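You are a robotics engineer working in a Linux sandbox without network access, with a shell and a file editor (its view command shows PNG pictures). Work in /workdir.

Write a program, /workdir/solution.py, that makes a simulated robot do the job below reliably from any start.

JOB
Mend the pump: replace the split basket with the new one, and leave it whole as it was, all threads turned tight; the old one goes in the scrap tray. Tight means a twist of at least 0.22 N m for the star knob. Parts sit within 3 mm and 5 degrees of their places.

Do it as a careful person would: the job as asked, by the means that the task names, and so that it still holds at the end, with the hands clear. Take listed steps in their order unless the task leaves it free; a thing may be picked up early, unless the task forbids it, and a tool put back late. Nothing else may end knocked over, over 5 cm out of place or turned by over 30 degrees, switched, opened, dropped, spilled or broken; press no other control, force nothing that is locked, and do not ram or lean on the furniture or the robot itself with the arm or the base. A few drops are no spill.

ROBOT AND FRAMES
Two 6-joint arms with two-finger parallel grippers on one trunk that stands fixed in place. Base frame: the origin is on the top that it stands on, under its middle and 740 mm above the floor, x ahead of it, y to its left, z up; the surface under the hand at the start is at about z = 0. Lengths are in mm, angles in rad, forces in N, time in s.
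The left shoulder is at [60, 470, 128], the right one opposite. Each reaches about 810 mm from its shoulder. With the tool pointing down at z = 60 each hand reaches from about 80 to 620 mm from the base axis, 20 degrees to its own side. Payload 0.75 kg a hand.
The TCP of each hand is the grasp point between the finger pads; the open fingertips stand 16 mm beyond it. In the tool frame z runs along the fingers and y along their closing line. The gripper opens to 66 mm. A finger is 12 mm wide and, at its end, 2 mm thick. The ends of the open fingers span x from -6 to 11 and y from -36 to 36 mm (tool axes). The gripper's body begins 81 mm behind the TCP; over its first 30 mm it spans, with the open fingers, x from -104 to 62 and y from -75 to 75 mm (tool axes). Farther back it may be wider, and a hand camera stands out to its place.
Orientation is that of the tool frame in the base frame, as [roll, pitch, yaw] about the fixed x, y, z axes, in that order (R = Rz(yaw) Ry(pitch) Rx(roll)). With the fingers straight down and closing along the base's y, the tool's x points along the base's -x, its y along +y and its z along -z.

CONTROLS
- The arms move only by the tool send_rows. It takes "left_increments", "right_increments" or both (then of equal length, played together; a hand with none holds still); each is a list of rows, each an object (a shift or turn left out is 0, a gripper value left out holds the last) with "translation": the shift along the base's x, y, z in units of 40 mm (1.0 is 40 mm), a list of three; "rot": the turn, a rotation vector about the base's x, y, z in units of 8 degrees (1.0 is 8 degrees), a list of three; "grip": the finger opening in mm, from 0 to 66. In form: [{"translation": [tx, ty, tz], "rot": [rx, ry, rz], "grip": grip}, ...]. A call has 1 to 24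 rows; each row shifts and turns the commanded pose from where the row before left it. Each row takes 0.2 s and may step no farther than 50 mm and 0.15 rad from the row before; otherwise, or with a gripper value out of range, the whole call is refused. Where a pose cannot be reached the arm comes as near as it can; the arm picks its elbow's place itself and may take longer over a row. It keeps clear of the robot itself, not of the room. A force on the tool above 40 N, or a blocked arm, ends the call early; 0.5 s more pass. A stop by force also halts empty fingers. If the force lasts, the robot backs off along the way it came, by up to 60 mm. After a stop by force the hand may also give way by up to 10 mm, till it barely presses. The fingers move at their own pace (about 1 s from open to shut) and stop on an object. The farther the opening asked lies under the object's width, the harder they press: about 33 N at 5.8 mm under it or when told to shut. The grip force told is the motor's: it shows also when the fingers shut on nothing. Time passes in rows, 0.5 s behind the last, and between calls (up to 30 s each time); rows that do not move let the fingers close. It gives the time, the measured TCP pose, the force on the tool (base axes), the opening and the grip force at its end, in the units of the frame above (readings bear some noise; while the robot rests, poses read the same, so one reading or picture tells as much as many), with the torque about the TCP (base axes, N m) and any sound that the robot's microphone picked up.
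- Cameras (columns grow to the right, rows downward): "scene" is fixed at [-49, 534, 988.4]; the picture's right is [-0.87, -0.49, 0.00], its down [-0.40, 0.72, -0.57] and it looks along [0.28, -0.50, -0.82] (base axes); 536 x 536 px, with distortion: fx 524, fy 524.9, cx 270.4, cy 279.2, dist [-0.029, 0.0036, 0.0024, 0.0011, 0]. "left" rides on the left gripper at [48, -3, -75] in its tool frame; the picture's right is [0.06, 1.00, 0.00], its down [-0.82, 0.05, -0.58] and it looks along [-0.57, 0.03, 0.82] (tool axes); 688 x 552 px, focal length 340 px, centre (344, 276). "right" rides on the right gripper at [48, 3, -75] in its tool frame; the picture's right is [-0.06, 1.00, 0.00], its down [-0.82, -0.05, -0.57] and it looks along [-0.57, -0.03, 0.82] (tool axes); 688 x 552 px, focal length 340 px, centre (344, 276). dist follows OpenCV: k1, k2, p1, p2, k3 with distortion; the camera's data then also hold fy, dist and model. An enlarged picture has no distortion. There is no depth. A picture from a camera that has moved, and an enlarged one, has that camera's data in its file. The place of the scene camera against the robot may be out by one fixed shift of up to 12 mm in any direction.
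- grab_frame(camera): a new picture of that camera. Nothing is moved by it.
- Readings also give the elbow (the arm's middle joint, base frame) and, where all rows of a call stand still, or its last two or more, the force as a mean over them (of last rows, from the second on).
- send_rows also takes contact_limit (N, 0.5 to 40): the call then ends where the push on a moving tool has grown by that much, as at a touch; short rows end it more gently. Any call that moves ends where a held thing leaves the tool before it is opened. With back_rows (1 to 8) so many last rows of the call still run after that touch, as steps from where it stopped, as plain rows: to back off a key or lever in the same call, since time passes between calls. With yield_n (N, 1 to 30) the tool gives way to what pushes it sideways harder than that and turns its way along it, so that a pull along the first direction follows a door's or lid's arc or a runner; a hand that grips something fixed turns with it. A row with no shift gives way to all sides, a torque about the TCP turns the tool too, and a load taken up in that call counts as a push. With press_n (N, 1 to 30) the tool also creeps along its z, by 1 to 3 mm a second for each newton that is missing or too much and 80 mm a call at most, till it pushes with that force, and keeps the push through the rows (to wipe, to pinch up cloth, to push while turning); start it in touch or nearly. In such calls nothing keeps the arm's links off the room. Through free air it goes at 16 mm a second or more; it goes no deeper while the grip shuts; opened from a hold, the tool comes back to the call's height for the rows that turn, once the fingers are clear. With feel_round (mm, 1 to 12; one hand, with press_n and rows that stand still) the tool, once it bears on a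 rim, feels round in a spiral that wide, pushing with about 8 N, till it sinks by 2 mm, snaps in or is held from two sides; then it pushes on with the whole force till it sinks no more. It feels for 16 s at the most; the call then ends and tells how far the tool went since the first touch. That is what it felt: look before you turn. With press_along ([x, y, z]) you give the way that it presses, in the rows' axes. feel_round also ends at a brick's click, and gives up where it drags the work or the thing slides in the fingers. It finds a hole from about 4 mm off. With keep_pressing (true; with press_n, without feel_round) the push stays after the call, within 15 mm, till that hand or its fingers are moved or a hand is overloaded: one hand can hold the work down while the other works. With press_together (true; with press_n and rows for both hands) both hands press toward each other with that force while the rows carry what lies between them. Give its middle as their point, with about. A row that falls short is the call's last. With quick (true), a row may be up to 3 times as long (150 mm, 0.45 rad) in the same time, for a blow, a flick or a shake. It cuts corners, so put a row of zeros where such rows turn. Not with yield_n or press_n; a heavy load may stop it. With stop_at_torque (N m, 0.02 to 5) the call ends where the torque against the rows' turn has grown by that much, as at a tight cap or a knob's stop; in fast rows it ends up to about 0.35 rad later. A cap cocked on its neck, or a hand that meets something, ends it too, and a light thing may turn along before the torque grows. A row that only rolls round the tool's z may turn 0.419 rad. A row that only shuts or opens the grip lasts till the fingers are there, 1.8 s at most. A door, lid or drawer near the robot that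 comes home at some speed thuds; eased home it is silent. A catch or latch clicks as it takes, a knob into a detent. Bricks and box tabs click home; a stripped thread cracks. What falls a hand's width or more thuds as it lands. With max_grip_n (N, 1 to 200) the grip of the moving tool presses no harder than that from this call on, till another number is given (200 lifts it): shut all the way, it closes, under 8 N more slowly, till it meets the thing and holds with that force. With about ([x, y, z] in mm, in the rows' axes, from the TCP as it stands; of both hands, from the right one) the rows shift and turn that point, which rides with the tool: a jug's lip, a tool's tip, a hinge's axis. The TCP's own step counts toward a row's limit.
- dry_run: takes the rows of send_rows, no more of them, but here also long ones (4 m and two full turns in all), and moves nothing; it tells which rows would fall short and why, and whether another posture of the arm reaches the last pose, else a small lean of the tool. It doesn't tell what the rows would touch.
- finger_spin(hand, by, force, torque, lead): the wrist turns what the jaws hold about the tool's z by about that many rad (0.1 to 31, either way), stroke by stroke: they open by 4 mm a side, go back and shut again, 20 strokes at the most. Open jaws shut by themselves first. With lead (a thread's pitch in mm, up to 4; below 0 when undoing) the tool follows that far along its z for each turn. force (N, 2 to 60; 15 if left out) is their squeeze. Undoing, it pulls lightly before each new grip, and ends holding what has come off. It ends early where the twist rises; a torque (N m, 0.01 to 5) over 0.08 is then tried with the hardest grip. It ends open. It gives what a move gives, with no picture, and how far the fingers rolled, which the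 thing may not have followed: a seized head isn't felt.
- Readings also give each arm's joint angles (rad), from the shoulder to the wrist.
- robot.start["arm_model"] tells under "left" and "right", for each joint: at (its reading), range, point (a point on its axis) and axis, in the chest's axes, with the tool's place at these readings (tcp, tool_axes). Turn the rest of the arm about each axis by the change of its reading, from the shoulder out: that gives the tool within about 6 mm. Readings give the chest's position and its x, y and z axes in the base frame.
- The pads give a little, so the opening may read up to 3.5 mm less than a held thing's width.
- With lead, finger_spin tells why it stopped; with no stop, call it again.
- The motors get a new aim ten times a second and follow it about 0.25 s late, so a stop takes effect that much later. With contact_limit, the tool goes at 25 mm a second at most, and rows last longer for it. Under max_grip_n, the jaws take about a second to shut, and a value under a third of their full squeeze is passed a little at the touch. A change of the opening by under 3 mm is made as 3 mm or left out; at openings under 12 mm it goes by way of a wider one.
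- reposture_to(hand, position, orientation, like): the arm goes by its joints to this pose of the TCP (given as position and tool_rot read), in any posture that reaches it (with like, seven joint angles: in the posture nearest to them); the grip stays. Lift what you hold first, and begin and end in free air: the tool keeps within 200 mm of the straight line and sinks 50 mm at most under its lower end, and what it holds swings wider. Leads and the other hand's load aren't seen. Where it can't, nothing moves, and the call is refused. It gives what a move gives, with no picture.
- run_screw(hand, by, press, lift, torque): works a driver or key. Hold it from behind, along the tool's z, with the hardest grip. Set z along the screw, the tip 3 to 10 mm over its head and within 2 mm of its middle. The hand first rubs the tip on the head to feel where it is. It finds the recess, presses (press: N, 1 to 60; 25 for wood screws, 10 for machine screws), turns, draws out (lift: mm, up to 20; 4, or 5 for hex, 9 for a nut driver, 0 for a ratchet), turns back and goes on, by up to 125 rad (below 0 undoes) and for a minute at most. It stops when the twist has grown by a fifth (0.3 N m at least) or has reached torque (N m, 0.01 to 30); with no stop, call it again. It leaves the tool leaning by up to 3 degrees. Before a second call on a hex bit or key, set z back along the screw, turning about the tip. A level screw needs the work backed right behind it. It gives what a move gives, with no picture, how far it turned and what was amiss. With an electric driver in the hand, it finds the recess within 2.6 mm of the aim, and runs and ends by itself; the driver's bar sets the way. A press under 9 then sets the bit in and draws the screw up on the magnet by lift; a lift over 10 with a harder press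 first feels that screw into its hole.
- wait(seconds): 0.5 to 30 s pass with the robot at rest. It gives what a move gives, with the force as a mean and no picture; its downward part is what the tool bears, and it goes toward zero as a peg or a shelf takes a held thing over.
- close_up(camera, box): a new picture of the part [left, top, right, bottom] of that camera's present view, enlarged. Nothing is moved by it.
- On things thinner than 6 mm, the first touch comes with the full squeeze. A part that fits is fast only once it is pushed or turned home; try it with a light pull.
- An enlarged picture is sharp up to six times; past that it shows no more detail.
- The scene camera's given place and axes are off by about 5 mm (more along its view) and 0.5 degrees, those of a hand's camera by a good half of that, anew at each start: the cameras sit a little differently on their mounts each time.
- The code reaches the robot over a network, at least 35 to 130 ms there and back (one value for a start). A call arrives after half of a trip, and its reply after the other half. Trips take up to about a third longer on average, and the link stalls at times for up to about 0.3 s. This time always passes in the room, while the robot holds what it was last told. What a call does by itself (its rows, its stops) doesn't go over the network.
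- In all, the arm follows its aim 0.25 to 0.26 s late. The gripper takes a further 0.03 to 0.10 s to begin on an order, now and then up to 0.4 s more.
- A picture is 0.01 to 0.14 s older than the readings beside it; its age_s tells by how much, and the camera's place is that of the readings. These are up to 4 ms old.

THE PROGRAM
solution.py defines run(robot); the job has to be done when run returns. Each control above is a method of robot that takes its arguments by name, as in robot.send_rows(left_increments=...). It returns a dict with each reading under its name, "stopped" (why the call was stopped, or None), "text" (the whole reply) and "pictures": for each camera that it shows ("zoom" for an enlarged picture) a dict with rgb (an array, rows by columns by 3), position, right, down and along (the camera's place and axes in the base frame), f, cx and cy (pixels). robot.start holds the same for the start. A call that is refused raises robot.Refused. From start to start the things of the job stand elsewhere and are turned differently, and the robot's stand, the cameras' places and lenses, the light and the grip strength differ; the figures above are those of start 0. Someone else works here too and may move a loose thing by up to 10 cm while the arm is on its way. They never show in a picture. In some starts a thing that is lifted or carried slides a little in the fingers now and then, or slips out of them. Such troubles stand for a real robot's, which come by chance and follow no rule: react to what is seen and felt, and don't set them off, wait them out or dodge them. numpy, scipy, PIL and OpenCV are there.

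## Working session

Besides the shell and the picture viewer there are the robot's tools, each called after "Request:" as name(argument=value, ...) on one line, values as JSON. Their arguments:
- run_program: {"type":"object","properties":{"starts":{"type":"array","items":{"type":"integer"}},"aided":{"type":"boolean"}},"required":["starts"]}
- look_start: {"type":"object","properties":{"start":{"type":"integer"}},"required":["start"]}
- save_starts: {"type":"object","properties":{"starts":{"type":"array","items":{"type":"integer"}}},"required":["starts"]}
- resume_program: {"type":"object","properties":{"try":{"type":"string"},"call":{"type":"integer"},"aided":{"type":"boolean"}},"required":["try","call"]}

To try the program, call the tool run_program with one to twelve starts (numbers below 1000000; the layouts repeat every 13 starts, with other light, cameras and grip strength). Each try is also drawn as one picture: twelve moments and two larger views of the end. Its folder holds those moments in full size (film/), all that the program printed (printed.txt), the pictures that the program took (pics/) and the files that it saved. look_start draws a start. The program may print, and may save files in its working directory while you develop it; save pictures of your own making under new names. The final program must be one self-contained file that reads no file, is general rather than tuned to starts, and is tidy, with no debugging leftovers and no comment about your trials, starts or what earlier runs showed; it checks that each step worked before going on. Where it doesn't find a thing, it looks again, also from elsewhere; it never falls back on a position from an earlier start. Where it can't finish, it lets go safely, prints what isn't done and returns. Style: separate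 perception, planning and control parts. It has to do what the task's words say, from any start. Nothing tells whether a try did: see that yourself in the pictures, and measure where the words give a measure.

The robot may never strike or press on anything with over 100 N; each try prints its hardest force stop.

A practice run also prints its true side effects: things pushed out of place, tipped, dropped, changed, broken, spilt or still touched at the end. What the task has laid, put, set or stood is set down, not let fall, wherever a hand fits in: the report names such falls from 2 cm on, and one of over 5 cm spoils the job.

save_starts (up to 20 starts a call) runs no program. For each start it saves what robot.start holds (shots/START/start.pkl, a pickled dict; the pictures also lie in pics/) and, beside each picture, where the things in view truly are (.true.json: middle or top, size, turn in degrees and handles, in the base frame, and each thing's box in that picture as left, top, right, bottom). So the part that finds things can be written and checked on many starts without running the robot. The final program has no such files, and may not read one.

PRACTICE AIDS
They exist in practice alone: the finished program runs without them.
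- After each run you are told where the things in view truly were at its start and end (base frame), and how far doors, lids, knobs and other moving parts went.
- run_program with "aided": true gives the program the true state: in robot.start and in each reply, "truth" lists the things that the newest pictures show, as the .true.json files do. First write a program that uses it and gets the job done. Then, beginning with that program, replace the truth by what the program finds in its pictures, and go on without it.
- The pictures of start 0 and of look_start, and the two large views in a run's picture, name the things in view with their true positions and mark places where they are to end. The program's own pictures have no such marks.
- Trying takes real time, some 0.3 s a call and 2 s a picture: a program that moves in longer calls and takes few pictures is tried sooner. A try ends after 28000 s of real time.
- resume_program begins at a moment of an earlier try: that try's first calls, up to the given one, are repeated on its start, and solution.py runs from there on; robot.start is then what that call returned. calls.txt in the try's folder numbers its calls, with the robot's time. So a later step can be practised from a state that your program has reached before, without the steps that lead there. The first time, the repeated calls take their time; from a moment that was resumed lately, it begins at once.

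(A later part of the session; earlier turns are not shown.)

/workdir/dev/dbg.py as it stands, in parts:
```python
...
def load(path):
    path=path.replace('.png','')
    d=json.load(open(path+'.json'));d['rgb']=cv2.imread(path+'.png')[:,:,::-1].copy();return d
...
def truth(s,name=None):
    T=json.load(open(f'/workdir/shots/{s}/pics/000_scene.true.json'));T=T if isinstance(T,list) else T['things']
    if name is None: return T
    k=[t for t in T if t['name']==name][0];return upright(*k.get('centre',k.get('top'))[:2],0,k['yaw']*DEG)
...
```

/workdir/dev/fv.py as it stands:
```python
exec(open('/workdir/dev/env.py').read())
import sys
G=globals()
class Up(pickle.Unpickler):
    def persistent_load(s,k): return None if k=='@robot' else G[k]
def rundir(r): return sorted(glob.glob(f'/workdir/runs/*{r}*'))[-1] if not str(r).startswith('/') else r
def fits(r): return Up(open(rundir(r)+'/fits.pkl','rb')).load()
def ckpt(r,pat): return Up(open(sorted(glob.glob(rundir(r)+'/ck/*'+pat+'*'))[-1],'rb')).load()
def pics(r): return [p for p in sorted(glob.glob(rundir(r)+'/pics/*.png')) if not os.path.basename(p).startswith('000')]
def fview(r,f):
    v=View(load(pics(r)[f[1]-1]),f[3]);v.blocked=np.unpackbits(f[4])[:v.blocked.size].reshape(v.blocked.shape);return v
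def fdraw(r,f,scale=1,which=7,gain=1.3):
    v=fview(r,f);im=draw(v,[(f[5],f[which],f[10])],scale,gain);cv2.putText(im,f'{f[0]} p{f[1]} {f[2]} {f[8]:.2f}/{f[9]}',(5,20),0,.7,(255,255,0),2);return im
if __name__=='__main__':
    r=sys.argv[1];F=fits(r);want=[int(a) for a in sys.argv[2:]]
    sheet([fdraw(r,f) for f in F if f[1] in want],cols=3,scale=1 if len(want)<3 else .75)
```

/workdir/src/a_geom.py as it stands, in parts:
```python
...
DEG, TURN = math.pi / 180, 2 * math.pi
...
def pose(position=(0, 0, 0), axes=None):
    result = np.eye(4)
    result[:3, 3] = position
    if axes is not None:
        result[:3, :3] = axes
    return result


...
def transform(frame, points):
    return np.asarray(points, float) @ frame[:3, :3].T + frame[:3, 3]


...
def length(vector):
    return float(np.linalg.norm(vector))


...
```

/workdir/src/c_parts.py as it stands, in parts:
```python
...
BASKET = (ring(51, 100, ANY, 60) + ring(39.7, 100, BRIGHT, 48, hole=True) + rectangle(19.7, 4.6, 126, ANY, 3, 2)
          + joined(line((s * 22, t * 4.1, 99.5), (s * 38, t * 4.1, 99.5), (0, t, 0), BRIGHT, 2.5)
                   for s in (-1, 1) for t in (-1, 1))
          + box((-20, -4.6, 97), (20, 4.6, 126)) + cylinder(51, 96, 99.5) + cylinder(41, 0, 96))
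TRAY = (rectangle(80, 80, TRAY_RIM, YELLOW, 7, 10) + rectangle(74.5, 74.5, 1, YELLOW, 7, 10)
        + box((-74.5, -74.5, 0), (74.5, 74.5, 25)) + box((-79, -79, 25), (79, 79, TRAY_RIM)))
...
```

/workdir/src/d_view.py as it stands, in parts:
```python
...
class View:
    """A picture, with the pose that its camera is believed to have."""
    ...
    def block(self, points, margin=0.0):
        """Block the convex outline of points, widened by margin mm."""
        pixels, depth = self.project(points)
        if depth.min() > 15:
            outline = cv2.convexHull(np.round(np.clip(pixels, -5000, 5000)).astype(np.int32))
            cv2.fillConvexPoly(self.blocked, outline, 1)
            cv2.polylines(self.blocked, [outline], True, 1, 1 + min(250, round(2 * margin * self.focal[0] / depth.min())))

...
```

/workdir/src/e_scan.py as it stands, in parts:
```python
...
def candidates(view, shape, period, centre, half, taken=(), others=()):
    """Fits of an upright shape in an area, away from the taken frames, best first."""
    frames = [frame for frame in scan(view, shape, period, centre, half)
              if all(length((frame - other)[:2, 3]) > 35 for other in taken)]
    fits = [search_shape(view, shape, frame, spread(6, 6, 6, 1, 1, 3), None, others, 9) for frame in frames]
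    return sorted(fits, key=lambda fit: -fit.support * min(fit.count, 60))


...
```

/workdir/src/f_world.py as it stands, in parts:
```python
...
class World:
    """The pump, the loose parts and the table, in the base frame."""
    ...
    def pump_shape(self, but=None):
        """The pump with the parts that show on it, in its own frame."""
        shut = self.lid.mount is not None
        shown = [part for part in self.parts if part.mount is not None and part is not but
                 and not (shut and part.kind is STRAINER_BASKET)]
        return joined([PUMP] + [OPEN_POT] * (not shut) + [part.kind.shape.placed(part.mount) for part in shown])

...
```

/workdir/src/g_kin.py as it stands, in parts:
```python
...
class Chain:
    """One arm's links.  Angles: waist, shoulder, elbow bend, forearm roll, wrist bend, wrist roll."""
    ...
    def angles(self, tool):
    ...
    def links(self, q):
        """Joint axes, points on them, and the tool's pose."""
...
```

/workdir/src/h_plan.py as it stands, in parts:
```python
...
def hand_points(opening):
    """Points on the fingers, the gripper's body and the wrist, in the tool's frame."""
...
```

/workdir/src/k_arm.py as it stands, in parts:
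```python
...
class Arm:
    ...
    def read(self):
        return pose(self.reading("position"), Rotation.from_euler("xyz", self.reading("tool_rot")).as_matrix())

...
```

```bash
cd /workdir; cat src/n_scout.py src/z_main.py
```

```text
# =============================================================================
# Control: finding things
# =============================================================================


class Scout:
    """Finds things: any camera may guess where one is, a hand's camera makes sure."""

    MIDDLE = np.array([200.0, 0.0, 0.0])

    def __init__(self, robot, world, hands):
        self.robot, self.world, self.hands = robot, world, hands
        self.shift = np.zeros(3)    # of the scene camera from its given place
        self.hand = None            # the one at work

    def engage(self, side):
        """A hand, once the other one is out of its way."""
        for other in self.hands.values():
            if other.side != side:
                other.rest()
        self.hand = self.hands[side]
        return self.hand

    def nearest(self, point):
        return min(self.hands, key=lambda side: length(point - self.hands[side].arm.chain.shoulder))

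    def overview(self):
        """A new picture from the scene camera, with the arms masked out."""
        view = View(self.robot.grab_frame(camera="scene")["pictures"]["scene"])
        view.frame = shifted(view.frame, self.shift)
        for hand in self.hands.values():
            _, joints, tool = hand.arm.chain.links(hand.arm.q)
            view.block(joints[1:3], 45)
            view.block(joints[2:4], 45)
            view.block(transform(tool, hand.points()))
        return view

    def views(self, near):
        """Pictures to search in, each with the middle and half the side of the area that it is good for."""
        if near is not None:
            with suppress(Mishap):
                yield self.engage(self.nearest(near)).look_at(near * (1, 1, 0), 400), near * (1, 1, 0), 160
        for hand in self.hands.values():
            hand.rest()
        yield self.overview(), self.MIDDLE, 520
        for swing in (40, 0, 75):
            for side in self.hands:
                hand = self.engage(side)
                hand.rest(swing * DEG)
                view = hand.view()
                yield view, (view.eye + 350 * view.frame[:3, 2]) * (1, 1, 0), 300
            yield self.overview(), self.MIDDLE, 520

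    def guesses(self, shape, period, near, taken=()):
        """Frames at which a shape seems to stand, away from the taken ones, as long as there are views."""
        for view, centre, half in self.views(near):
            for fit in candidates(view, shape, period, centre, half, taken)[:2]:
                if fit.is_good(0.35, 16):
                    yield levelled(fit.frame, 0.0)

    def find_pump(self, side=None):
        """Make sure of the pump's place, with the given hand if the pump is still there."""
        world = self.world
        if side is not None:
            hand = self.engage(side)
            if hand.see_pump(hand.look_at(transform(world.pump, UP * 200), 260), (NUDGED, MOVED)):
                return
        for guess in self.guesses(world.pump_shape(), TURN, None if side is None else world.pump[:3, 3]):
            hand = self.engage(self.nearest(guess[:3, 3]))
            with suppress(Mishap):
                if hand.see_pump(hand.look_at(transform(guess, UP * 200), 290), (GUESSED,), guess):
                    return
        raise Failure("the pump is nowhere to be seen")

    def find(self, part, side=None):
        """Make sure of the place of a part on the table."""
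        def shows(side, guess, drift):
            hand, top = self.engage(side), part.kind.shape.edges[:, 2].max()
            with suppress(Mishap):
                return hand.see_loose(hand.look_at(transform(guess, UP * top), 280), part, drift, guess)

        if part.frame is not None:
            part.trail = part.frame[:3, 3]
            if shows(side or self.nearest(part.trail), part.frame, MOVED):
                return
        for guess in self.guesses(part.kind.shape, part.kind.period, part.trail, self.world.twins(part)):
            if shows(self.nearest(guess[:3, 3]), guess, GUESSED):
                return
        raise Failure(f"the {part.name} is nowhere to be seen")

    def sees_on_pump(self, part, mount):
        """Look for a part near a place on the pump; tells whether it is there."""
        world, hand = self.world, self.hand
        part.mount = None
        view = hand.look_at(transform(world.pump @ mount, UP * part.kind.handle), 200)
        hand.see_pump(view, (NUDGED, MOVED))
        part.mount = mount
        if not hand.see_mount(view, part, spread(3, 3, 4, 3, 3, 4)):
            part.mount = None
        return part.mount is not None

    def track(self, part):
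        """Find out where a part is after a mishap."""
        world, mount = self.world, part.seat if part.mount is None else part.mount
        seat = (world.pump @ mount)[:3, 3]
        if part.frame is None and (part.mount is not None or length((part.trail - seat)[:2]) < 80):
            part.mount, part.trail = None, seat
            self.find_pump(self.hand.side)
            if self.sees_on_pump(part, mount):
                return
        self.find(part)

    def review(self):
        """Follow, from the scene camera, things that have been moved; tells whether there were any."""
        world, view = self.world, self.overview()
        before = [world.pump] + [part.frame for part in world.parts]
        world.pump = followed(view, world.pump_shape(), TURN, world.pump, (), [(world.loose(), np.eye(4))])
        for part in world.parts:
            if part.frame is not None:
                part.frame = followed(view, part.kind.shape, part.kind.period, part.frame, world.twins(part),
                                      [(world.things(part), np.eye(4))])
        return any(then is not now for then, now in zip(before, [world.pump] + [part.frame for part in world.parts]))

    @staticmethod
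    def calibrate(hand):
        for swing in (20, 0, 50):
            hand.rest(swing * DEG)
            if hand.arm.calibrate():
                return
        raise Failure(f"the {hand.side} camera does not show its fingers")

    def survey(self):
        """Find the pump, the new basket and the tray."""
        world = self.world
        for side in self.hands:
            self.calibrate(self.engage(side))
        self.find_pump()
        self.find_pump(max(self.hands, key=lambda side: side != self.nearest(world.pump[:3, 3])))
        for hand in self.hands.values():
            hand.rest()
        view = self.overview()
        fit = search_shape(view, world.pump_shape(), world.pump, spread(20, 20, 0.1, 0.01, 0.01, 0.01), radius=24)
        if fit.is_good(0.4):
            self.shift = (world.pump - fit.frame)[:3, 3]
        self.find(world.new)
        self.find(world.tray)

    def map_table(self, swings):
        """Add what the cameras show of the bare table, with each arm swung in by these angles (degrees)."""
        world = self.world
        for side in self.hands:
            hand = self.engage(side)
            for swing in swings:
                hand.rest(swing * DEG)
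                for view, weight in ((self.overview(), 0.3), (hand.view(), 1.0)):
                    world.table.observe(view, weight, world.things(), world.things() + ROBOT)


# =============================================================================
# Control: the job
# =============================================================================


class Job:
    def __init__(self, robot):
        self.world = world = World()
        arms = [Arm(robot, side) for side in ("left", "right")]
        self.planner = Planner(world, {arm.side: arm.chain for arm in arms})
        self.hands = {arm.side: Hand(arm, world, self.planner) for arm in arms}
        self.scout = Scout(robot, world, self.hands)
        self.steps = ([(part, ANYWHERE) for part in world.knobs + [world.bar, world.lid]] + [(world.old, TRAY_PLACE)]
                      + [(part, SEAT) for part in [world.new, world.lid, world.bar] + world.knobs])

    def run(self):
        self.prepare()
        self.work()
        self.scout.review()
        if not self.is_in_tray(self.world.old):
            self.steps.append((self.world.old, TRAY_PLACE))
            self.work()

    def work(self):
        while self.steps:
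            self.bring(*self.steps[0])
            self.steps.pop(0)

    def prepare(self):
        self.scout.survey()
        for swings in ((45, 0), (90, 20)):
            self.scout.map_table(swings)
            if self.planner.keep_berths():
                return
        raise Failure("there is no room on the table for the parts")

    def bring(self, part, goal):
        """Carry a part, and put right what goes wrong, till it is seen at its goal."""
        trouble = None
        for _ in range(10):
            try:
                if trouble is not None:
                    self.empty_hand(part)
                    self.scout.track(part)
                    trouble = None
                else:
                    self.carry(part, goal)
                if self.has_arrived(part, goal):
                    return
            except Mishap as mishap:
                trouble = mishap
        raise Failure(str(trouble or f"the {part.name} does not come to rest at its place"))

    def plan(self, part, goal):
        way = self.planner.carry(part, goal)
        if way is None:
            raise Failure(f"no hand can bring the {part.name} to the {goal}")
        return way

    def carry(self, part, goal):
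        """Take a part to its goal, or a stage toward it."""
        scout = self.scout
        scout.review()
        side = self.plan(part, goal).side
        if goal == TRAY_PLACE:
            scout.find(self.world.tray)
        if goal == SEAT or part.mount is not None:
            scout.find_pump(side)
        if part.mount is None:
            scout.find(part, side)
        way = self.plan(part, goal)
        hand = scout.engage(way.side)
        if goal == SEAT and part.kind is STAR_KNOB and part.mount is not None and not part.tight:
            hand.screw_home(part, False)
        else:
            hand.take(part, way.hold)
        if hand.part is not None:
            self.put(hand, goal if way.relay is None else ANYWHERE, way.relay)

    def put(self, hand, goal, place=None):
        """Bring the held part to a place at its goal, planning anew where things have been moved meanwhile."""
        for _ in range(3):
            places = [place] if place is not None else [frame for _, frame in self.planner.places(hand.side, hand.part, hand.hold, goal)]
            place = hand.hover(places, goal == SEAT)
            if not self.scout.review():
                break
            place = None
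        else:
            raise Mishap("things don't stay where they are")
        if goal == SEAT:
            hand.fit_on(place)
        else:
            hand.set_down(place)

    def empty_hand(self, part):
        hand = self.scout.hand
        hand.come_clear(part)
        if hand.part is not None:
            self.put(hand, ANYWHERE)

    def has_arrived(self, part, goal):
        if goal == SEAT:
            return part.mount is not None and (part.tight or part.kind is not STAR_KNOB) and self.is_seated(part)
        if part.frame is None:
            return False
        if goal == TRAY_PLACE and length((part.frame - self.world.tray.frame)[:2, 3]) < 70:
            self.scout.find(self.world.tray, self.scout.hand.side)
        return goal == ANYWHERE or self.is_in_tray(part)

    def is_in_tray(self, part):
        return np.abs(within(self.world.tray.frame, part.frame[:3, 3])[:2]).max() < 40

    def is_seated(self, part):
        """Look at how a part sits on the pump."""
        if not self.scout.sees_on_pump(part, part.mount):
            raise Mishap(f"the {part.name} is not on the pump")
        miss = difference(part.mount, part.seat)
        turn = wrap(yaw_of(part.mount) - yaw_of(part.seat), part.kind.period) if part.kind.flat else 0.0
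        if length(miss[:2]) > 4.5 or abs(miss[2]) > 2.8 or max(lean_of(part.mount), abs(turn)) > 4 * DEG:
            return False
        part.mount, part.berth = levelled(part.mount, part.seat[2, 3]), None
        return True

    def leave(self):
        """Set down what is still held and take the hands away."""
        for _ in range(3 if self.steps and self.scout.hand is not None else 0):
            with suppress(Mishap, Failure):
                self.empty_hand(self.steps[0][0])
                break
        for hand in self.hands.values():
            with suppress(Mishap, Failure):
                hand.rest()


def run(robot):
    job = Job(robot)
    try:
        job.run()
    except (Failure, Mishap) as trouble:
        print(f"Stopped: {trouble}.")
        print("Not done: " + "; ".join(f"{part.name} to the {goal}" for part, goal in job.steps) + ".")
    job.leave()
```

```bash
cd /workdir; ls dev; cat mk.sh ev.sh dev/go.py dev/x.py dev/inject.py dev/drops.py dev/dv.py; cat /tmp/v2.py
```

```text
bundle.py
dbg.py
drops.py
dv.py
ed.py
env.py
fv.py
go.py
inject.py
kin.py
ld.py
old
plansim.py
pm.py
ps2.py
r1.py
raw.py
remap.py
sysid.py
t1.py
t2.py
tmap.py
umap.py
x.py
xlib.py
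#!/bin/sh
cd /workdir; cat src/*.py dev/x.py "$@" > solution.py
#!/bin/sh
grep -E "=====|!!|WATCH|FOLLOWED|REPLY|FAILED|TRACK|plan |seated|Traceback|Error" /workdir/runs/$1/notes.txt | grep -v "torque grew" | uniq | cut -c1-${2:-200}
def main(R): whole(fresh(R))

# ---------------- dev harness ----------------
import pickle,time,os,traceback,functools,glob
np.set_printoptions(precision=1,suppress=True,linewidth=220)
G=globals()
class Rec:
    """logs calls; keeps notes in a file instead of stdout"""
    def __init__(s,robot):
        s.r=robot;s.start=robot.start;s.Refused=robot.Refused;s.log=[];s.truth=robot.start.get('truth');s.n=0;s.pics=0;s.t=robot.start.get('t',0);s.known={}
    def __getattr__(s,name):
        f=getattr(s.r,name)
        def g(**k):
            s.n+=1
            try: r=f(**k)
            except s.Refused as e:
                note('REFUSED',name,e);raise
            s.t=r.get('t',s.t)
            if r.get('pictures'): s.pics+=1
            if 'truth' in r:s.truth=r['truth']
            if 'truth' in r: watch(s,r)
            s.log.append((s.n,name,k,{a:(b if a!='pictures' else {c:{x:y for x,y in p.items() if x!='rgb'} for c,p in b.items()}) for a,b in r.items()}))
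            extra=[l for l in r['text'].split('\n') if l and not l.startswith(('left_','right_','t:','chest','taken','left joints allow','right joints allow','hardest press','stops so far'))]
            if extra and name!='grab_frame' and name!='close_up': note('   REPLY',name,extra)
            return r
        return g
    def save(s): pickle.dump(s.log,open('log.pkl','wb'))
def watch(s,r):
    T=r['truth'];T=T['things'] if isinstance(T,dict) else T;job=JOB[0]
    held=[h.part.name for h in job.hands.values() if h.part is not None] if job else []
    for t in T:
        if 'centre' not in t or t['name'] in held:continue
        old=s.known.setdefault(t['name'],[]);c=np.array(t['centre'])
        near=min(old,key=lambda o:length(o-c),default=None)
        if near is None or length(near-c)>6:
            if near is not None: note('WATCH',t['name'],near,'->',c,t['yaw'],t.get('tilt'))
            old.append(c)
NOTE=open('notes.txt','w');REC=[None];JOB=[None];DEPTH=[0]
def note(*a): print(f'{REC[0].n if REC[0] else 0:4d}',' '*DEPTH[0],*a,file=NOTE,flush=True)
def tthings(name):
    T=REC[0].truth or []
    if isinstance(T,dict): T=T['things']
    return [t for t in T if t['name']==name]
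def tinfo(name): return [(t.get('centre',t.get('top')),t['yaw'],t.get('tilt')) for t in tthings(name)]
def d6(d): return np.r_[d[:3],np.degrees(d[3:])]
def brief(f): return None if f is None else np.r_[f[:3,3],math.degrees(yaw_of(f)),math.degrees(lean_of(f))]
def show(a,tag,goal=None):
    note(tag,'p',a.tool[:3,3],'' if goal is None else d6(difference(a.tool,goal)),'F',a.reading('force'),'tw %.2f'%a.twist,'w',a.opening,a.reading('finger_force'))
class Pk(pickle.Pickler):
    def persistent_id(s,o):
        if o is REC[0]: return '@robot'
        if isinstance(o,(type,Kind,Shape)):
            for k,v in G.items():
                if v is o and (not isinstance(o,type) or o.__module__==Job.__module__): return k
class Up(pickle.Unpickler):
    def persistent_load(s,k): return REC[0] if k=='@robot' else G[k]
def dump(obj,path):
    with open(path,'wb') as f: Pk(f).dump(obj)
def checkpoint(tag):
    os.makedirs('ck',exist_ok=True);dump((REC[0].n,JOB[0]),f'ck/{REC[0].n:04d}_{tag}.pkl')
def trace(cls,name,after=None,before=None):
    f=getattr(cls,name)
    @functools.wraps(f)
    def g(s,*a,**k):
        if before: before(s,*a,**k)
        DEPTH[0]+=1
        try: r=f(s,*a,**k)
        except (Mishap,Failure) as e:
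            if not getattr(e,'told',0): e.told=1;note('!!',type(e).__name__,name,e)
            raise
        finally: DEPTH[0]-=1
        if after: after(s,r,*a,**k)
        return r
    setattr(cls,name,g)
FITS=[]
def keepfit(tag,view,shape,frame,fit,others):
    FITS.append((REC[0].n,REC[0].pics,tag,view.frame.copy(),np.packbits(view.blocked),shape,frame,fit.frame,fit.support,fit.count,list(others)))
_fit_part=fit_part
def fit_part(view,kind,frame,doubt,pivot,others=(),radius=15):
    f=_fit_part(view,kind,frame,doubt,pivot,others,radius);keepfit('part',view,kind.shape,frame,f,others)
    note('fit part %.2f/%d'%(f.support,f.count),d6(difference(f.frame,frame)),'pic',REC[0].pics);return f
def _m(s,r,view,shape,frame,drift,others=()):
    keepfit('match',view,shape,frame,r[0],others);note('match',s.side,drift,'%.2f/%d'%(r[0].support,r[0].count),d6(difference(r[0].frame,frame)),'pic',REC[0].pics)
trace(Arm,'match',_m)
trace(Arm,'locate',lambda s,r,*a,**k:note('-> ',brief(r),'err',d6(s.error.at(s.q,s.load))))
trace(Arm,'calibrate',lambda s,r,*a:note('calibrate',s.side,r,s.mount[:3,3]))
trace(Arm,'settle',lambda s,r,goal,*a,**k:show(s,'settled',goal))
trace(Arm,'sweep',lambda s,r,goals,*a,**k:show(s,f'swept {s.side} {len(goals)}',goals[-1]))
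trace(Arm,'send')
DRIVES=[]
_drive=Arm.drive
def drive(s,postures,free=True,**o):
    s.sync();q0=s.q;a0=s.chain.angles(s.aim);st=s.friction.state.copy();aims=[];send=s.send
    def spy(steps,*a,**k):
        p=s.aim
        for x in steps: p=nudge(x,p[:3,3])@p;aims.append(s.chain.angles(p))
        return send(steps,*a,**k)
    s.send=spy
    try: return _drive(s,postures,free,**o)
    finally:
        del s.send;DRIVES.append(dict(n=REC[0].n,side=s.side,q0=q0,a0=a0,due=postures[-1],aims=np.array(aims),q=s.q,free=free,load=s.load,state=st,burden=s.chain.burden(s.q)))
Arm.drive=drive
def _believed(s,r,part,*a,**k):
    f=s.world.frame_of(part)
    note(part.name,'believed',None if f is None else brief(f@pose(UP*part.kind.shape.edges[:,2].max()/2)),'true',tinfo(part.name))
trace(Hand,'see_closely',_believed)
trace(Knobwork,'look',lambda s,r:(_believed(s,r,s.knob),note('pump true',tinfo('pool pump'))))
trace(Hand,'see_hold',lambda s,r,view:note('held',s.part.name,brief(s.arm.tool@s.hold@pose(UP*s.part.kind.shape.edges[:,2].max()/2)),'true',tinfo(s.part.name),'hold',s.hold[:3,3]))
trace(Knobwork,'stroke',lambda s,r,turn,*a:(show(s.arm,'stroke %.2f -> %.2f %s z%.1f'%(turn,r[0],r[1],s.knob.mount[2,3]),s.grasp(s.turn))))
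trace(Hand,'clasp',lambda s,r,*a:show(s.arm,'clasp'))
trace(Hand,'lift',lambda s,r,*a:show(s.arm,'lifted'))
trace(Hand,'lower',lambda s,r,frame,beyond:show(s.arm,'lowered %.1f'%r,s.over(frame,0)))
trace(Knobwork,'comes_off',lambda s,r,*a:show(s.arm,'comes_off %s'%r))
for _n in('screw','tighten','unscrew'): trace(Knobwork,_n,before=(lambda n:lambda s,*a,**k:note('#',n,'swing %.2f'%s.swing))(_n))
for _n in('take','set_down','fit_on','reach','travel'): trace(Hand,_n,before=(lambda n:lambda s,*a,**k:n=='travel' or note('#',n,s.side))(_n))
trace(Scout,'find',_believed,lambda s,part,*a:note('# find',part.name))
trace(Scout,'find_pump',lambda s,r,*a:note('pump',brief(s.world.pump),'true',tinfo('strainer lid'),tinfo('pool pump')),lambda s,*a:note('# find pump'))
trace(Job,'plan',lambda s,r,part,goal:note('plan',r.side,'tilt %.0f cost %.0f'%(math.degrees(math.acos(min(1,-r.hold[2,2]))),r.cost),brief(r.relay)))
trace(Job,'is_seated',lambda s,r,part:(note('seated',r,brief(part.mount)),_believed(s,r,part)))
trace(Job,'is_in_tray',lambda s,r,part:note('in tray',r))
trace(Job,'empty_hand',before=lambda s,part:(note('# EMPTY HAND'),checkpoint('mishap')))
trace(Scout,'track',_believed,lambda s,part:note('# TRACK',part.name))
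trace(Scout,'sees_on_pump',lambda s,r,part,m:note('on pump',r))
_followed=followed
def followed(view,shape,period,frame,taken,others):
    r=_followed(view,shape,period,frame,taken,others)
    if r is not frame: note('FOLLOWED',len(shape.edges),brief(frame),'->',brief(r),'pic',REC[0].pics)
    return r
_roll=Arm.roll
def roll(s,angle,*a,**k):
    r=_roll(s,angle,*a,**k)
    if abs(angle-.03)<1e-9: note('tw %.2f'%s.twist)
    return r
Arm.roll=roll
_run=run
def _b(s,part,goal):
    checkpoint(part.name.replace(' ','_')+'_'+goal);note('=====',part.name,goal,'t',REC[0].t,'real %.0f'%(time.time()-T0))
trace(Job,'bring',before=_b)
trace(Job,'carry')
T0=time.time()
def fresh(R):
    JOB[0]=Job(R);return JOB[0]
def resume(R,path):
    with open(glob.glob(path)[0],'rb') as f: R.n,JOB[0]=Up(f).load()
    JOB[0].prepare=lambda:None;del JOB[0].prepare;Job.prepare=lambda s:None
    return JOB[0]
def whole(job):
    try: job.run()
    except (Failure,Mishap) as e: note('FAILED',repr(e));print('FAILED',e);checkpoint('failed')
    job.leave()
def run(robot):
    R=REC[0]=Rec(robot)
    try: main(R)
    except Exception as e:
        note(traceback.format_exc()[-1500:] if not isinstance(e,(Mishap,Failure)) else repr(e));print('EXC',repr(e))
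    finally:
        print('real %.0f'%(time.time()-T0),'steps left',len(JOB[0].steps) if JOB[0] else None)
        note('END t',R.t,'real %.0f'%(time.time()-T0));R.save();dump(FITS,'fits.pkl');dump(DRIVES,'drives.pkl');checkpoint('end')
# dev only: lets a carried part go at a random moment
DROP=dict(when=lambda part:True,armed=False,rng=np.random.default_rng())
_hover=Hand.hover
def hover(s,places,on_pump):
    DROP['armed']=DROP['when'](s.part);DROP['name']=s.part.name
    try: return _hover(s,places,on_pump)
    finally: DROP['armed']=False
Hand.hover=hover
_send=Arm.send
def send(s,steps,grip=None,**o):
    if not DROP['armed'] or len(steps)<4: return _send(s,steps,grip,**o)
    DROP['armed']=False
    k=int(DROP["rng"].integers(1,min(len(steps)-2,9)))
    rows=[{"translation":[float(v) for v in x[:3]/40],"rot":[float(v) for v in x[3:]/(8*DEG)]} for x in steps[:k+4]]
    rows[k]['grip']=min(66.,s.opening+20)
    at=s.aim[:3,3]+sum(x[:3] for x in steps[:k+1]);note('DROP',DROP['name'],'row',k,'of',len(steps),'at',at,'v',steps[k][:3]*5)
    for f in range(0,len(rows),24): s.reply=s.robot.send_rows(**{f"{s.side}_increments":rows[f:f+24]})
    s.aim=None;s.grip(0)
    raise Mishap('the held thing left the tool')
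Arm.send=send
VIEWS=[]
def landed(job,part):
    T=[t for t in tthings(part.name) if 'centre' in t]
    tw=[f[:3,3] for f in job.world.twins(part)] if part.kind is STAR_KNOB else []
    T=[t for t in T if all(length((np.array(t['centre'])-w)[:2])>22 for w in tw)]
    return min(T,key=lambda t:length((np.array(t['centre'])-part.trail)[:2]),default=None)
def keepview(job,tag,view,part,t,drop):
    import copy
    w=job.world
    VIEWS.append(dict(drop=drop,tag=tag,name=part.name,png=cv2.imencode('.png',view.rgb)[1],focal=view.focal,centre=view.centre,dist=view.dist,frame=view.frame.copy(),blocked=np.packbits(view.blocked),
       truth=t,trail=part.trail,pump=w.pump,parts=[(p.mount,p.frame) for p in w.parts],index=w.parts.index(part),bare=np.packbits(w.table.bare)))
    pickle.dump(VIEWS,open('views.pkl','wb'))
def main(R):
    job=fresh(R);job.prepare();sc=job.scout;w=job.world
    for drop,(part,goal) in enumerate([(w.new,ANYWHERE)]+job.steps[:5]):
        note('=====',part.name,goal)
        try: job.carry(part,goal)
        except (Mishap,Failure) as e:
            if 'left the tool' not in str(e):
                if part.mount is not None: return
                continue
            try:
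                sc.hand.come_clear(part)
                for h in job.hands.values(): h.rest()
                v=sc.overview();checkpoint('dropscene');t=landed(job,part);note('SEEN scene pic',R.pics,t);first=len(VIEWS);keepview(job,'scene',v,part,t,drop)
                for k,d in enumerate((400,280,200)):
                    p=part.trail*(1,1,0) if t is None or k==0 else np.array(t['centre'])
                    if p[2]<-50: break
                    with suppress(Mishap):
                        v=sc.engage(sc.nearest(p)).look_at(p,d);t=landed(job,part) or t;note('SEEN',sc.hand.side,'pic',R.pics,t);keepview(job,str(d),v,part,t,drop)
                for v in VIEWS[first:]: v['truth']=t
                note('LANDED',part.name,'trail',part.trail,'pump',brief(job.world.pump),None if t is None else (t['centre'],t['yaw'],t['tilt'],t['foot_top_z']))
                if t is not None and t['centre'][2]>0 and t['centre'][2]<80: part.frame=upright(*t['centre'][:2],0,t['yaw']*DEG)
                elif t is not None and length((np.array(t['centre'])-(w.pump@part.seat)[:3,3])[:2])<30 and part is not w.old: return
            except Mishap as e: note('X',e)
    pickle.dump(VIEWS,open('views.pkl','wb'))
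exec(open('/workdir/dev/fv.py').read().split("if __name__")[0])
def dviews(pat='028'):
    out=[]
    for f in sorted(glob.glob(f'/workdir/runs/{pat}*/views.pkl')):
        for d in pickle.load(open(f,'rb')): d['run']=f.split('start')[1].split('/')[0];out.append(d)
    return out
def mkview(d):
    rgb=cv2.imdecode(d['png'],1)
    v=View(dict(rgb=rgb,f=d['focal'][0],fy=d['focal'][1],cx=d['centre'][0]+.5,cy=d['centre'][1]+.5,dist=d['dist']),d['frame'].copy())
    v.blocked=np.unpackbits(d['blocked'])[:v.blocked.size].reshape(v.blocked.shape);return v
def mkworld(d):
    W=World();W.pump=d['pump']
    for p,(m,f) in zip(W.parts,d['parts']): p.mount,p.frame=m,f
    W.table.bare=np.unpackbits(d['bare'])[:W.table.bare.size].reshape(W.table.bare.shape)>0;W.table.depth=W.table.depths(W.table.bare)
    part=W.parts[d['index']];part.trail=d['trail'];return W,part
def crop(v,im,c,r,size=300):
    p,depth=v.project(np.array(c,float));k=im.shape[0]/v.height;h=r*v.focal[0]/depth*k;s=size/2/h
    return cv2.warpAffine(im,np.array([[s,0,size/2-s*(p[0]+.5)*k],[0,s,size/2-s*(p[1]+.5)*k]]),(size,size),flags=cv2.INTER_AREA if s<1 else cv2.INTER_CUBIC)
def grid(ims,cols,path='/tmp/m.png'):
    ims=ims+[np.zeros_like(ims[0])]*(-len(ims)%cols)
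    cv2.imwrite(path,np.vstack([np.hstack(ims[i:i+cols]) for i in range(0,len(ims),cols)])[...,::-1])
exec(open('/workdir/dev/dv.py').read())
import time
ims=[];name=sys.argv[1];tags=sys.argv[2].split(',')
for d in dviews():
    t=d['truth']
    if t and name in d['name'] and t['centre'][2]>0 and d['tag'] in tags:
        v=mkview(d);W,p=mkworld(d);k=p.kind;c=np.array(t['centre']);t0=time.time()
        if not v.shows(c,10): continue
        F=[f for z in (0,170) for f in fallen_candidates(v,k,np.r_[c[:2]+[20,-10],z],100,[(W.things(p),np.eye(4))])]
        F.sort(key=lambda f:-f.support*min(f.count,60));f=F[0]
        print(d['run'],d['name'],d['tag'],c,t['tilt'],'%.0fs'%(time.time()-t0),' | '.join('%.2f/%d l%.0f %s'%(g.support,g.count,lean_of(g.frame)/DEG,np.round(transform(g.frame,k.middle)-c).astype(int)) for g in F[:4]))
        v.rgb=(255*(v.rgb/255)**.7).astype(np.uint8);im=crop(v,draw(v,[(k.whole,f.frame)],3),c,45 if 'knob' in name else 110,360);cv2.putText(im,d['run']+' '+d['tag'],(3,14),0,.5,(255,255,0),1);ims.append(im)
grid(ims,min(5,len(ims)))
```

```bash
cd /workdir; cat dev/dbg.py dev/env.py dev/ed.py; cat dev/ps2.py; ls runs/028_start66 runs/027_start58; ls shots; ls /tmp/*.py
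```

```text
import json,pickle,glob,os,cv2,numpy as np
np.set_printoptions(precision=2,suppress=True,linewidth=200)
def load(path):
    path=path.replace('.png','')
    d=json.load(open(path+'.json'));d['rgb']=cv2.imread(path+'.png')[:,:,::-1].copy();return d
COL=[(255,255,0),(0,255,0),(0,255,255),(255,0,255),(0,128,255)]
def draw(view,items,scale=1,gain=1.0):
    im=cv2.resize(np.clip(view.rgb*gain,0,255).astype(np.uint8),None,fx=scale,fy=scale,interpolation=cv2.INTER_CUBIC)
    for it in items:
        shape,frame=it[:2];others=it[2] if len(it)>2 else ()
        e=visible_edges(view,shape,frame,others)
        if not len(e):continue
        px,n=edge_pixels(view,e,frame)
        for p,c in zip(px,e[:,9]):
            q=(p+.5)*scale-.5
            cv2.circle(im,(int(round(q[0]*16)),int(round(q[1]*16))),12,COL[int(c)],-1,cv2.LINE_AA,4)
    return im
def sheet(ims,path='/tmp/a.png',cols=3,scale=1.0):
    if scale!=1: ims=[cv2.resize(i,None,fx=scale,fy=scale,interpolation=cv2.INTER_AREA) for i in ims]
    h=max(i.shape[0] for i in ims);w=max(i.shape[1] for i in ims);cols=min(cols,len(ims))
    W=np.zeros((h*((len(ims)+cols-1)//cols),w*cols,3),np.uint8)
    for j,i in enumerate(ims): W[(j//cols)*h:(j//cols)*h+i.shape[0],(j%cols)*w:(j%cols)*w+i.shape[1]]=i
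    cv2.imwrite(path,W[:,:,::-1])
def truth(s,name=None):
    T=json.load(open(f'/workdir/shots/{s}/pics/000_scene.true.json'));T=T if isinstance(T,list) else T['things']
    if name is None: return T
    k=[t for t in T if t['name']==name][0];return upright(*k.get('centre',k.get('top'))[:2],0,k['yaw']*DEG)
with suppress(OSError): os.remove('/tmp/a.png')
import glob
for _f in sorted(glob.glob('/workdir/src/*.py'))+['/workdir/dev/dbg.py','/workdir/dev/bundle.py']:
    exec(compile(open(_f).read(),_f,'exec'))
def sub(path,a,b):
    path='/workdir/'+path;s=open(path).read(); assert s.count(a)==1,(path,a,s.count(a)); open(path,'w').write(s.replace(a,b))
def cut(path,a,b,new):
    path='/workdir/'+path;s=open(path).read(); assert s.count(a)==1,(path,a,s.count(a));i=s.index(a);j=s.index(b,i+1) if b else len(s);open(path,'w').write(s[:i]+new+s[j:])
exec(open('/workdir/dev/fv.py').read().split("if __name__")[0])
exec(open('/workdir/dev/plansim.py').read().split("if __name__")[0].split('\n',1)[1])
for r in sys.argv[1:]:
    n,J=Up(open(sorted(glob.glob(rundir(r)+'/ck/*star_knob_table*'))[0],'rb')).load()
    s=int(r.split('start')[1])%13
    print(r,'L',s,' '.join(sim(s,WP=(J.world,J.planner))),flush=True)
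runs/027_start58:
calls.txt
ck
drives.pkl
film.png
log.pkl
notes.txt
printed.txt
solution.py

runs/028_start66:
calls.txt
ck
drives.pkl
film
film.png
fits.pkl
log.pkl
notes.txt
pics
printed.txt
solution.py
views.pkl
0
1
10
11
12
13
14
15
2
21
24
26
3
34
4
47
5
6
7
8
9
/tmp/e.py
/tmp/e1.py
/tmp/e2.py
/tmp/e3.py
/tmp/e4.py
/tmp/el.py
/tmp/k1.py
/tmp/ld.py
/tmp/mont.py
/tmp/p1.py
/tmp/sd.py
/tmp/sl.py
/tmp/t.py
/tmp/t1.py
/tmp/t2.py
/tmp/t3.py
/tmp/t4.py
/tmp/t5.py
/tmp/v1.py
/tmp/v2.py
```

```bash
cd /workdir; cat > dev/sc.py <<'E'
import sys,glob,time
src=sys.argv[1]
for _f in sorted(glob.glob(f'/workdir/{src}/*.py'))+['/workdir/dev/dbg.py']: exec(compile(open(_f).read(),_f,'exec'))
for s in sorted(map(int,os.listdir('shots'))):
    st=pickle.load(open(f'shots/{s}/start.pkl','rb'));v=View(st['pictures']['scene']);W=World();out=[]
    for side in('left','right'):
        ch=Chain(st,side);tool=pose(st[side+'_position'],Rotation.from_euler('xyz',st[side+'_tool_rot']).as_matrix())
        _,j,tool=ch.links(ch.angles(tool));v.block(j[1:3],45);v.block(j[2:4],45);v.block(transform(tool,hand_points(66)))
    T=truth(s);names=[t['name'] for t in T]
    for name,shape,per in(('strainer lid',W.pump_shape(),TURN),('new basket',BASKET,math.pi),('scrap tray',TRAY,TURN/4)):
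        t0=time.time();F=candidates(v,shape,per,np.array([200.,0,0]),520)
        if name not in names: out.append(f'{name[:5]} n/a');continue
        tr=truth(s,name);e=[length((f.frame-tr)[:2,3]) for f in F]
        k=[i for i,x in enumerate(e) if x<45]
        out.append('%s %s %.0fs'%(name[:5],('#%d %.2f/%d e%.0f'%(k[0],F[k[0]].support,F[k[0]].count,e[k[0]]) if k else 'MISS'),time.time()-t0))
    print(s,' | '.join(out),flush=True)
E
(python3 dev/sc.py src > /tmp/sc_new.txt 2>&1 &) ; python3 dev/sc.py bak/src_027 > /tmp/sc_old.txt 2>&1; sleep 20; paste -d'\n' /tmp/sc_old.txt /tmp/sc_new.txt
```

```text
0 strai #0 0.88/439 e8 2s | new b #0 0.99/157 e8 1s | scrap #0 0.86/116 e10 0s
0 strai #0 0.89/395 e9 3s | new b #0 0.99/157 e7 1s | scrap #0 0.86/116 e10 0s
1 strai #0 0.83/446 e3 3s | new b #0 1.00/139 e7 1s | scrap #0 0.92/78 e6 1s
1 strai #0 0.83/408 e4 4s | new b #0 1.00/139 e6 1s | scrap #0 0.92/78 e8 1s
2 strai #0 0.86/323 e7 4s | new b MISS 1s | scrap #0 0.78/76 e16 1s
2 strai #0 0.89/308 e7 5s | new b MISS 1s | scrap #0 0.83/76 e7 1s
3 strai #0 0.86/443 e14 2s | new b #0 0.99/158 e18 1s | scrap #0 0.96/96 e18 0s
3 strai #0 0.85/398 e14 2s | new b #0 0.99/158 e18 0s | scrap #0 0.96/96 e18 0s
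4 strai #0 0.85/439 e4 2s | new b #0 0.97/159 e5 1s | scrap #0 0.55/76 e6 0s
4 strai #0 0.86/405 e5 3s | new b #0 0.97/159 e5 1s | scrap #0 0.55/76 e8 1s
5 strai #0 0.89/443 e12 3s | new b #0 0.98/153 e11 1s | scrap #0 0.92/96 e18 1s
5 strai #0 0.91/399 e12 3s | new b #0 0.98/153 e11 1s | scrap #0 0.94/96 e20 1s
6 strai #0 0.89/450 e12 3s | new b #0 0.91/150 e18 1s | scrap #0 0.82/96 e9 1s
6 strai #0 0.91/403 e15 3s | new b #0 0.91/150 e18 1s | scrap #0 0.82/96 e9 0s
7 strai #0 0.85/439 e8 2s | new b #0 0.99/160 e5 1s | scrap #0 0.77/78 e7 0s
7 strai #0 0.86/401 e8 3s | new b #0 0.99/160 e5 1s | scrap #0 0.77/78 e8 0s
8 strai #0 0.88/447 e3 2s | new b #0 0.98/160 e5 1s | scrap #0 0.84/73 e8 0s
8 strai #0 0.89/403 e4 3s | new b #0 0.98/160 e5 1s | scrap #0 0.84/73 e8 0s
9 strai #0 0.89/451 e26 2s | new b #0 0.97/155 e33 1s | scrap #0 0.92/53 e43 0s
9 strai #0 0.89/404 e27 2s | new b #0 0.97/157 e33 0s | scrap #0 0.92/53 e35 0s
10 strai #0 0.89/437 e7 2s | new b #0 0.97/160 e8 1s | scrap #0 0.76/76 e6 1s
10 strai #0 0.93/396 e8 3s | new b #0 0.97/160 e8 1s | scrap #0 0.76/76 e6 1s
11 strai #0 0.81/462 e19 2s | new b #0 0.95/150 e20 0s | scrap #0 0.77/66 e23 0s
11 strai #0 0.83/420 e19 2s | new b #0 0.95/150 e21 0s | scrap #0 0.77/66 e23 0s
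12 strai #0 0.84/460 e17 2s | new b #0 0.96/154 e22 1s | scrap #0 0.66/76 e34 0s
12 strai #0 0.81/428 e23 3s | new b #0 0.96/154 e23 1s | scrap #0 0.66/76 e34 0s
13 strai #0 0.89/442 e16 3s | new b #0 0.90/155 e21 1s | scrap #0 0.90/29 e17 0s
13 strai #0 0.93/397 e16 4s | new b #0 0.90/156 e21 1s | scrap #0 0.90/29 e22 0s
14 strai #0 0.87/439 e1 2s | new b #0 0.94/156 e1 1s | scrap #0 0.63/46 e12 0s
14 strai #0 0.87/395 e1 2s | new b #0 0.94/156 e1 0s | scrap #0 0.63/46 e12 0s
15 strai #0 0.90/445 e13 3s | new b #0 0.99/160 e12 1s | scrap #0 0.83/78 e8 1s
15 strai #0 0.90/410 e13 4s | new b #0 0.99/160 e12 1s | scrap #0 0.83/78 e8 1s
21 strai #0 0.84/452 e15 3s | new b #0 0.90/152 e9 1s | scrap #0 0.84/76 e20 1s
21 strai #0 0.86/419 e15 4s | new b #0 0.90/152 e8 1s | scrap #0 0.84/76 e20 1s
24 strai #0 0.84/454 e3 2s | new b #0 0.96/152 e11 0s | scrap #0 0.80/61 e6 0s
24 strai #0 0.85/408 e4 2s | new b #0 0.91/152 e12 0s | scrap #0 0.85/61 e16 0s
26 strai #0 0.90/439 e12 3s | new b #0 0.93/155 e19 1s | scrap #0 0.93/29 e11 1s
26 strai #0 0.93/395 e12 4s | new b #0 0.93/155 e19 1s | scrap #0 0.93/29 e11 0s
34 strai #0 0.81/467 e2 3s | new b #0 0.61/153 e2 1s | scrap #0 0.53/80 e9 1s
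34 strai #0 0.83/436 e5 3s | new b #0 0.61/153 e2 1s | scrap #0 0.53/80 e9 0s
47 strai #0 0.83/457 e8 2s | new b #1 0.60/140 e11 1s | scrap #0 0.59/80 e19 1s
47 strai #0 0.84/418 e12 3s | new b #0 0.64/140 e10 1s | scrap #0 0.61/79 e11 0s
```

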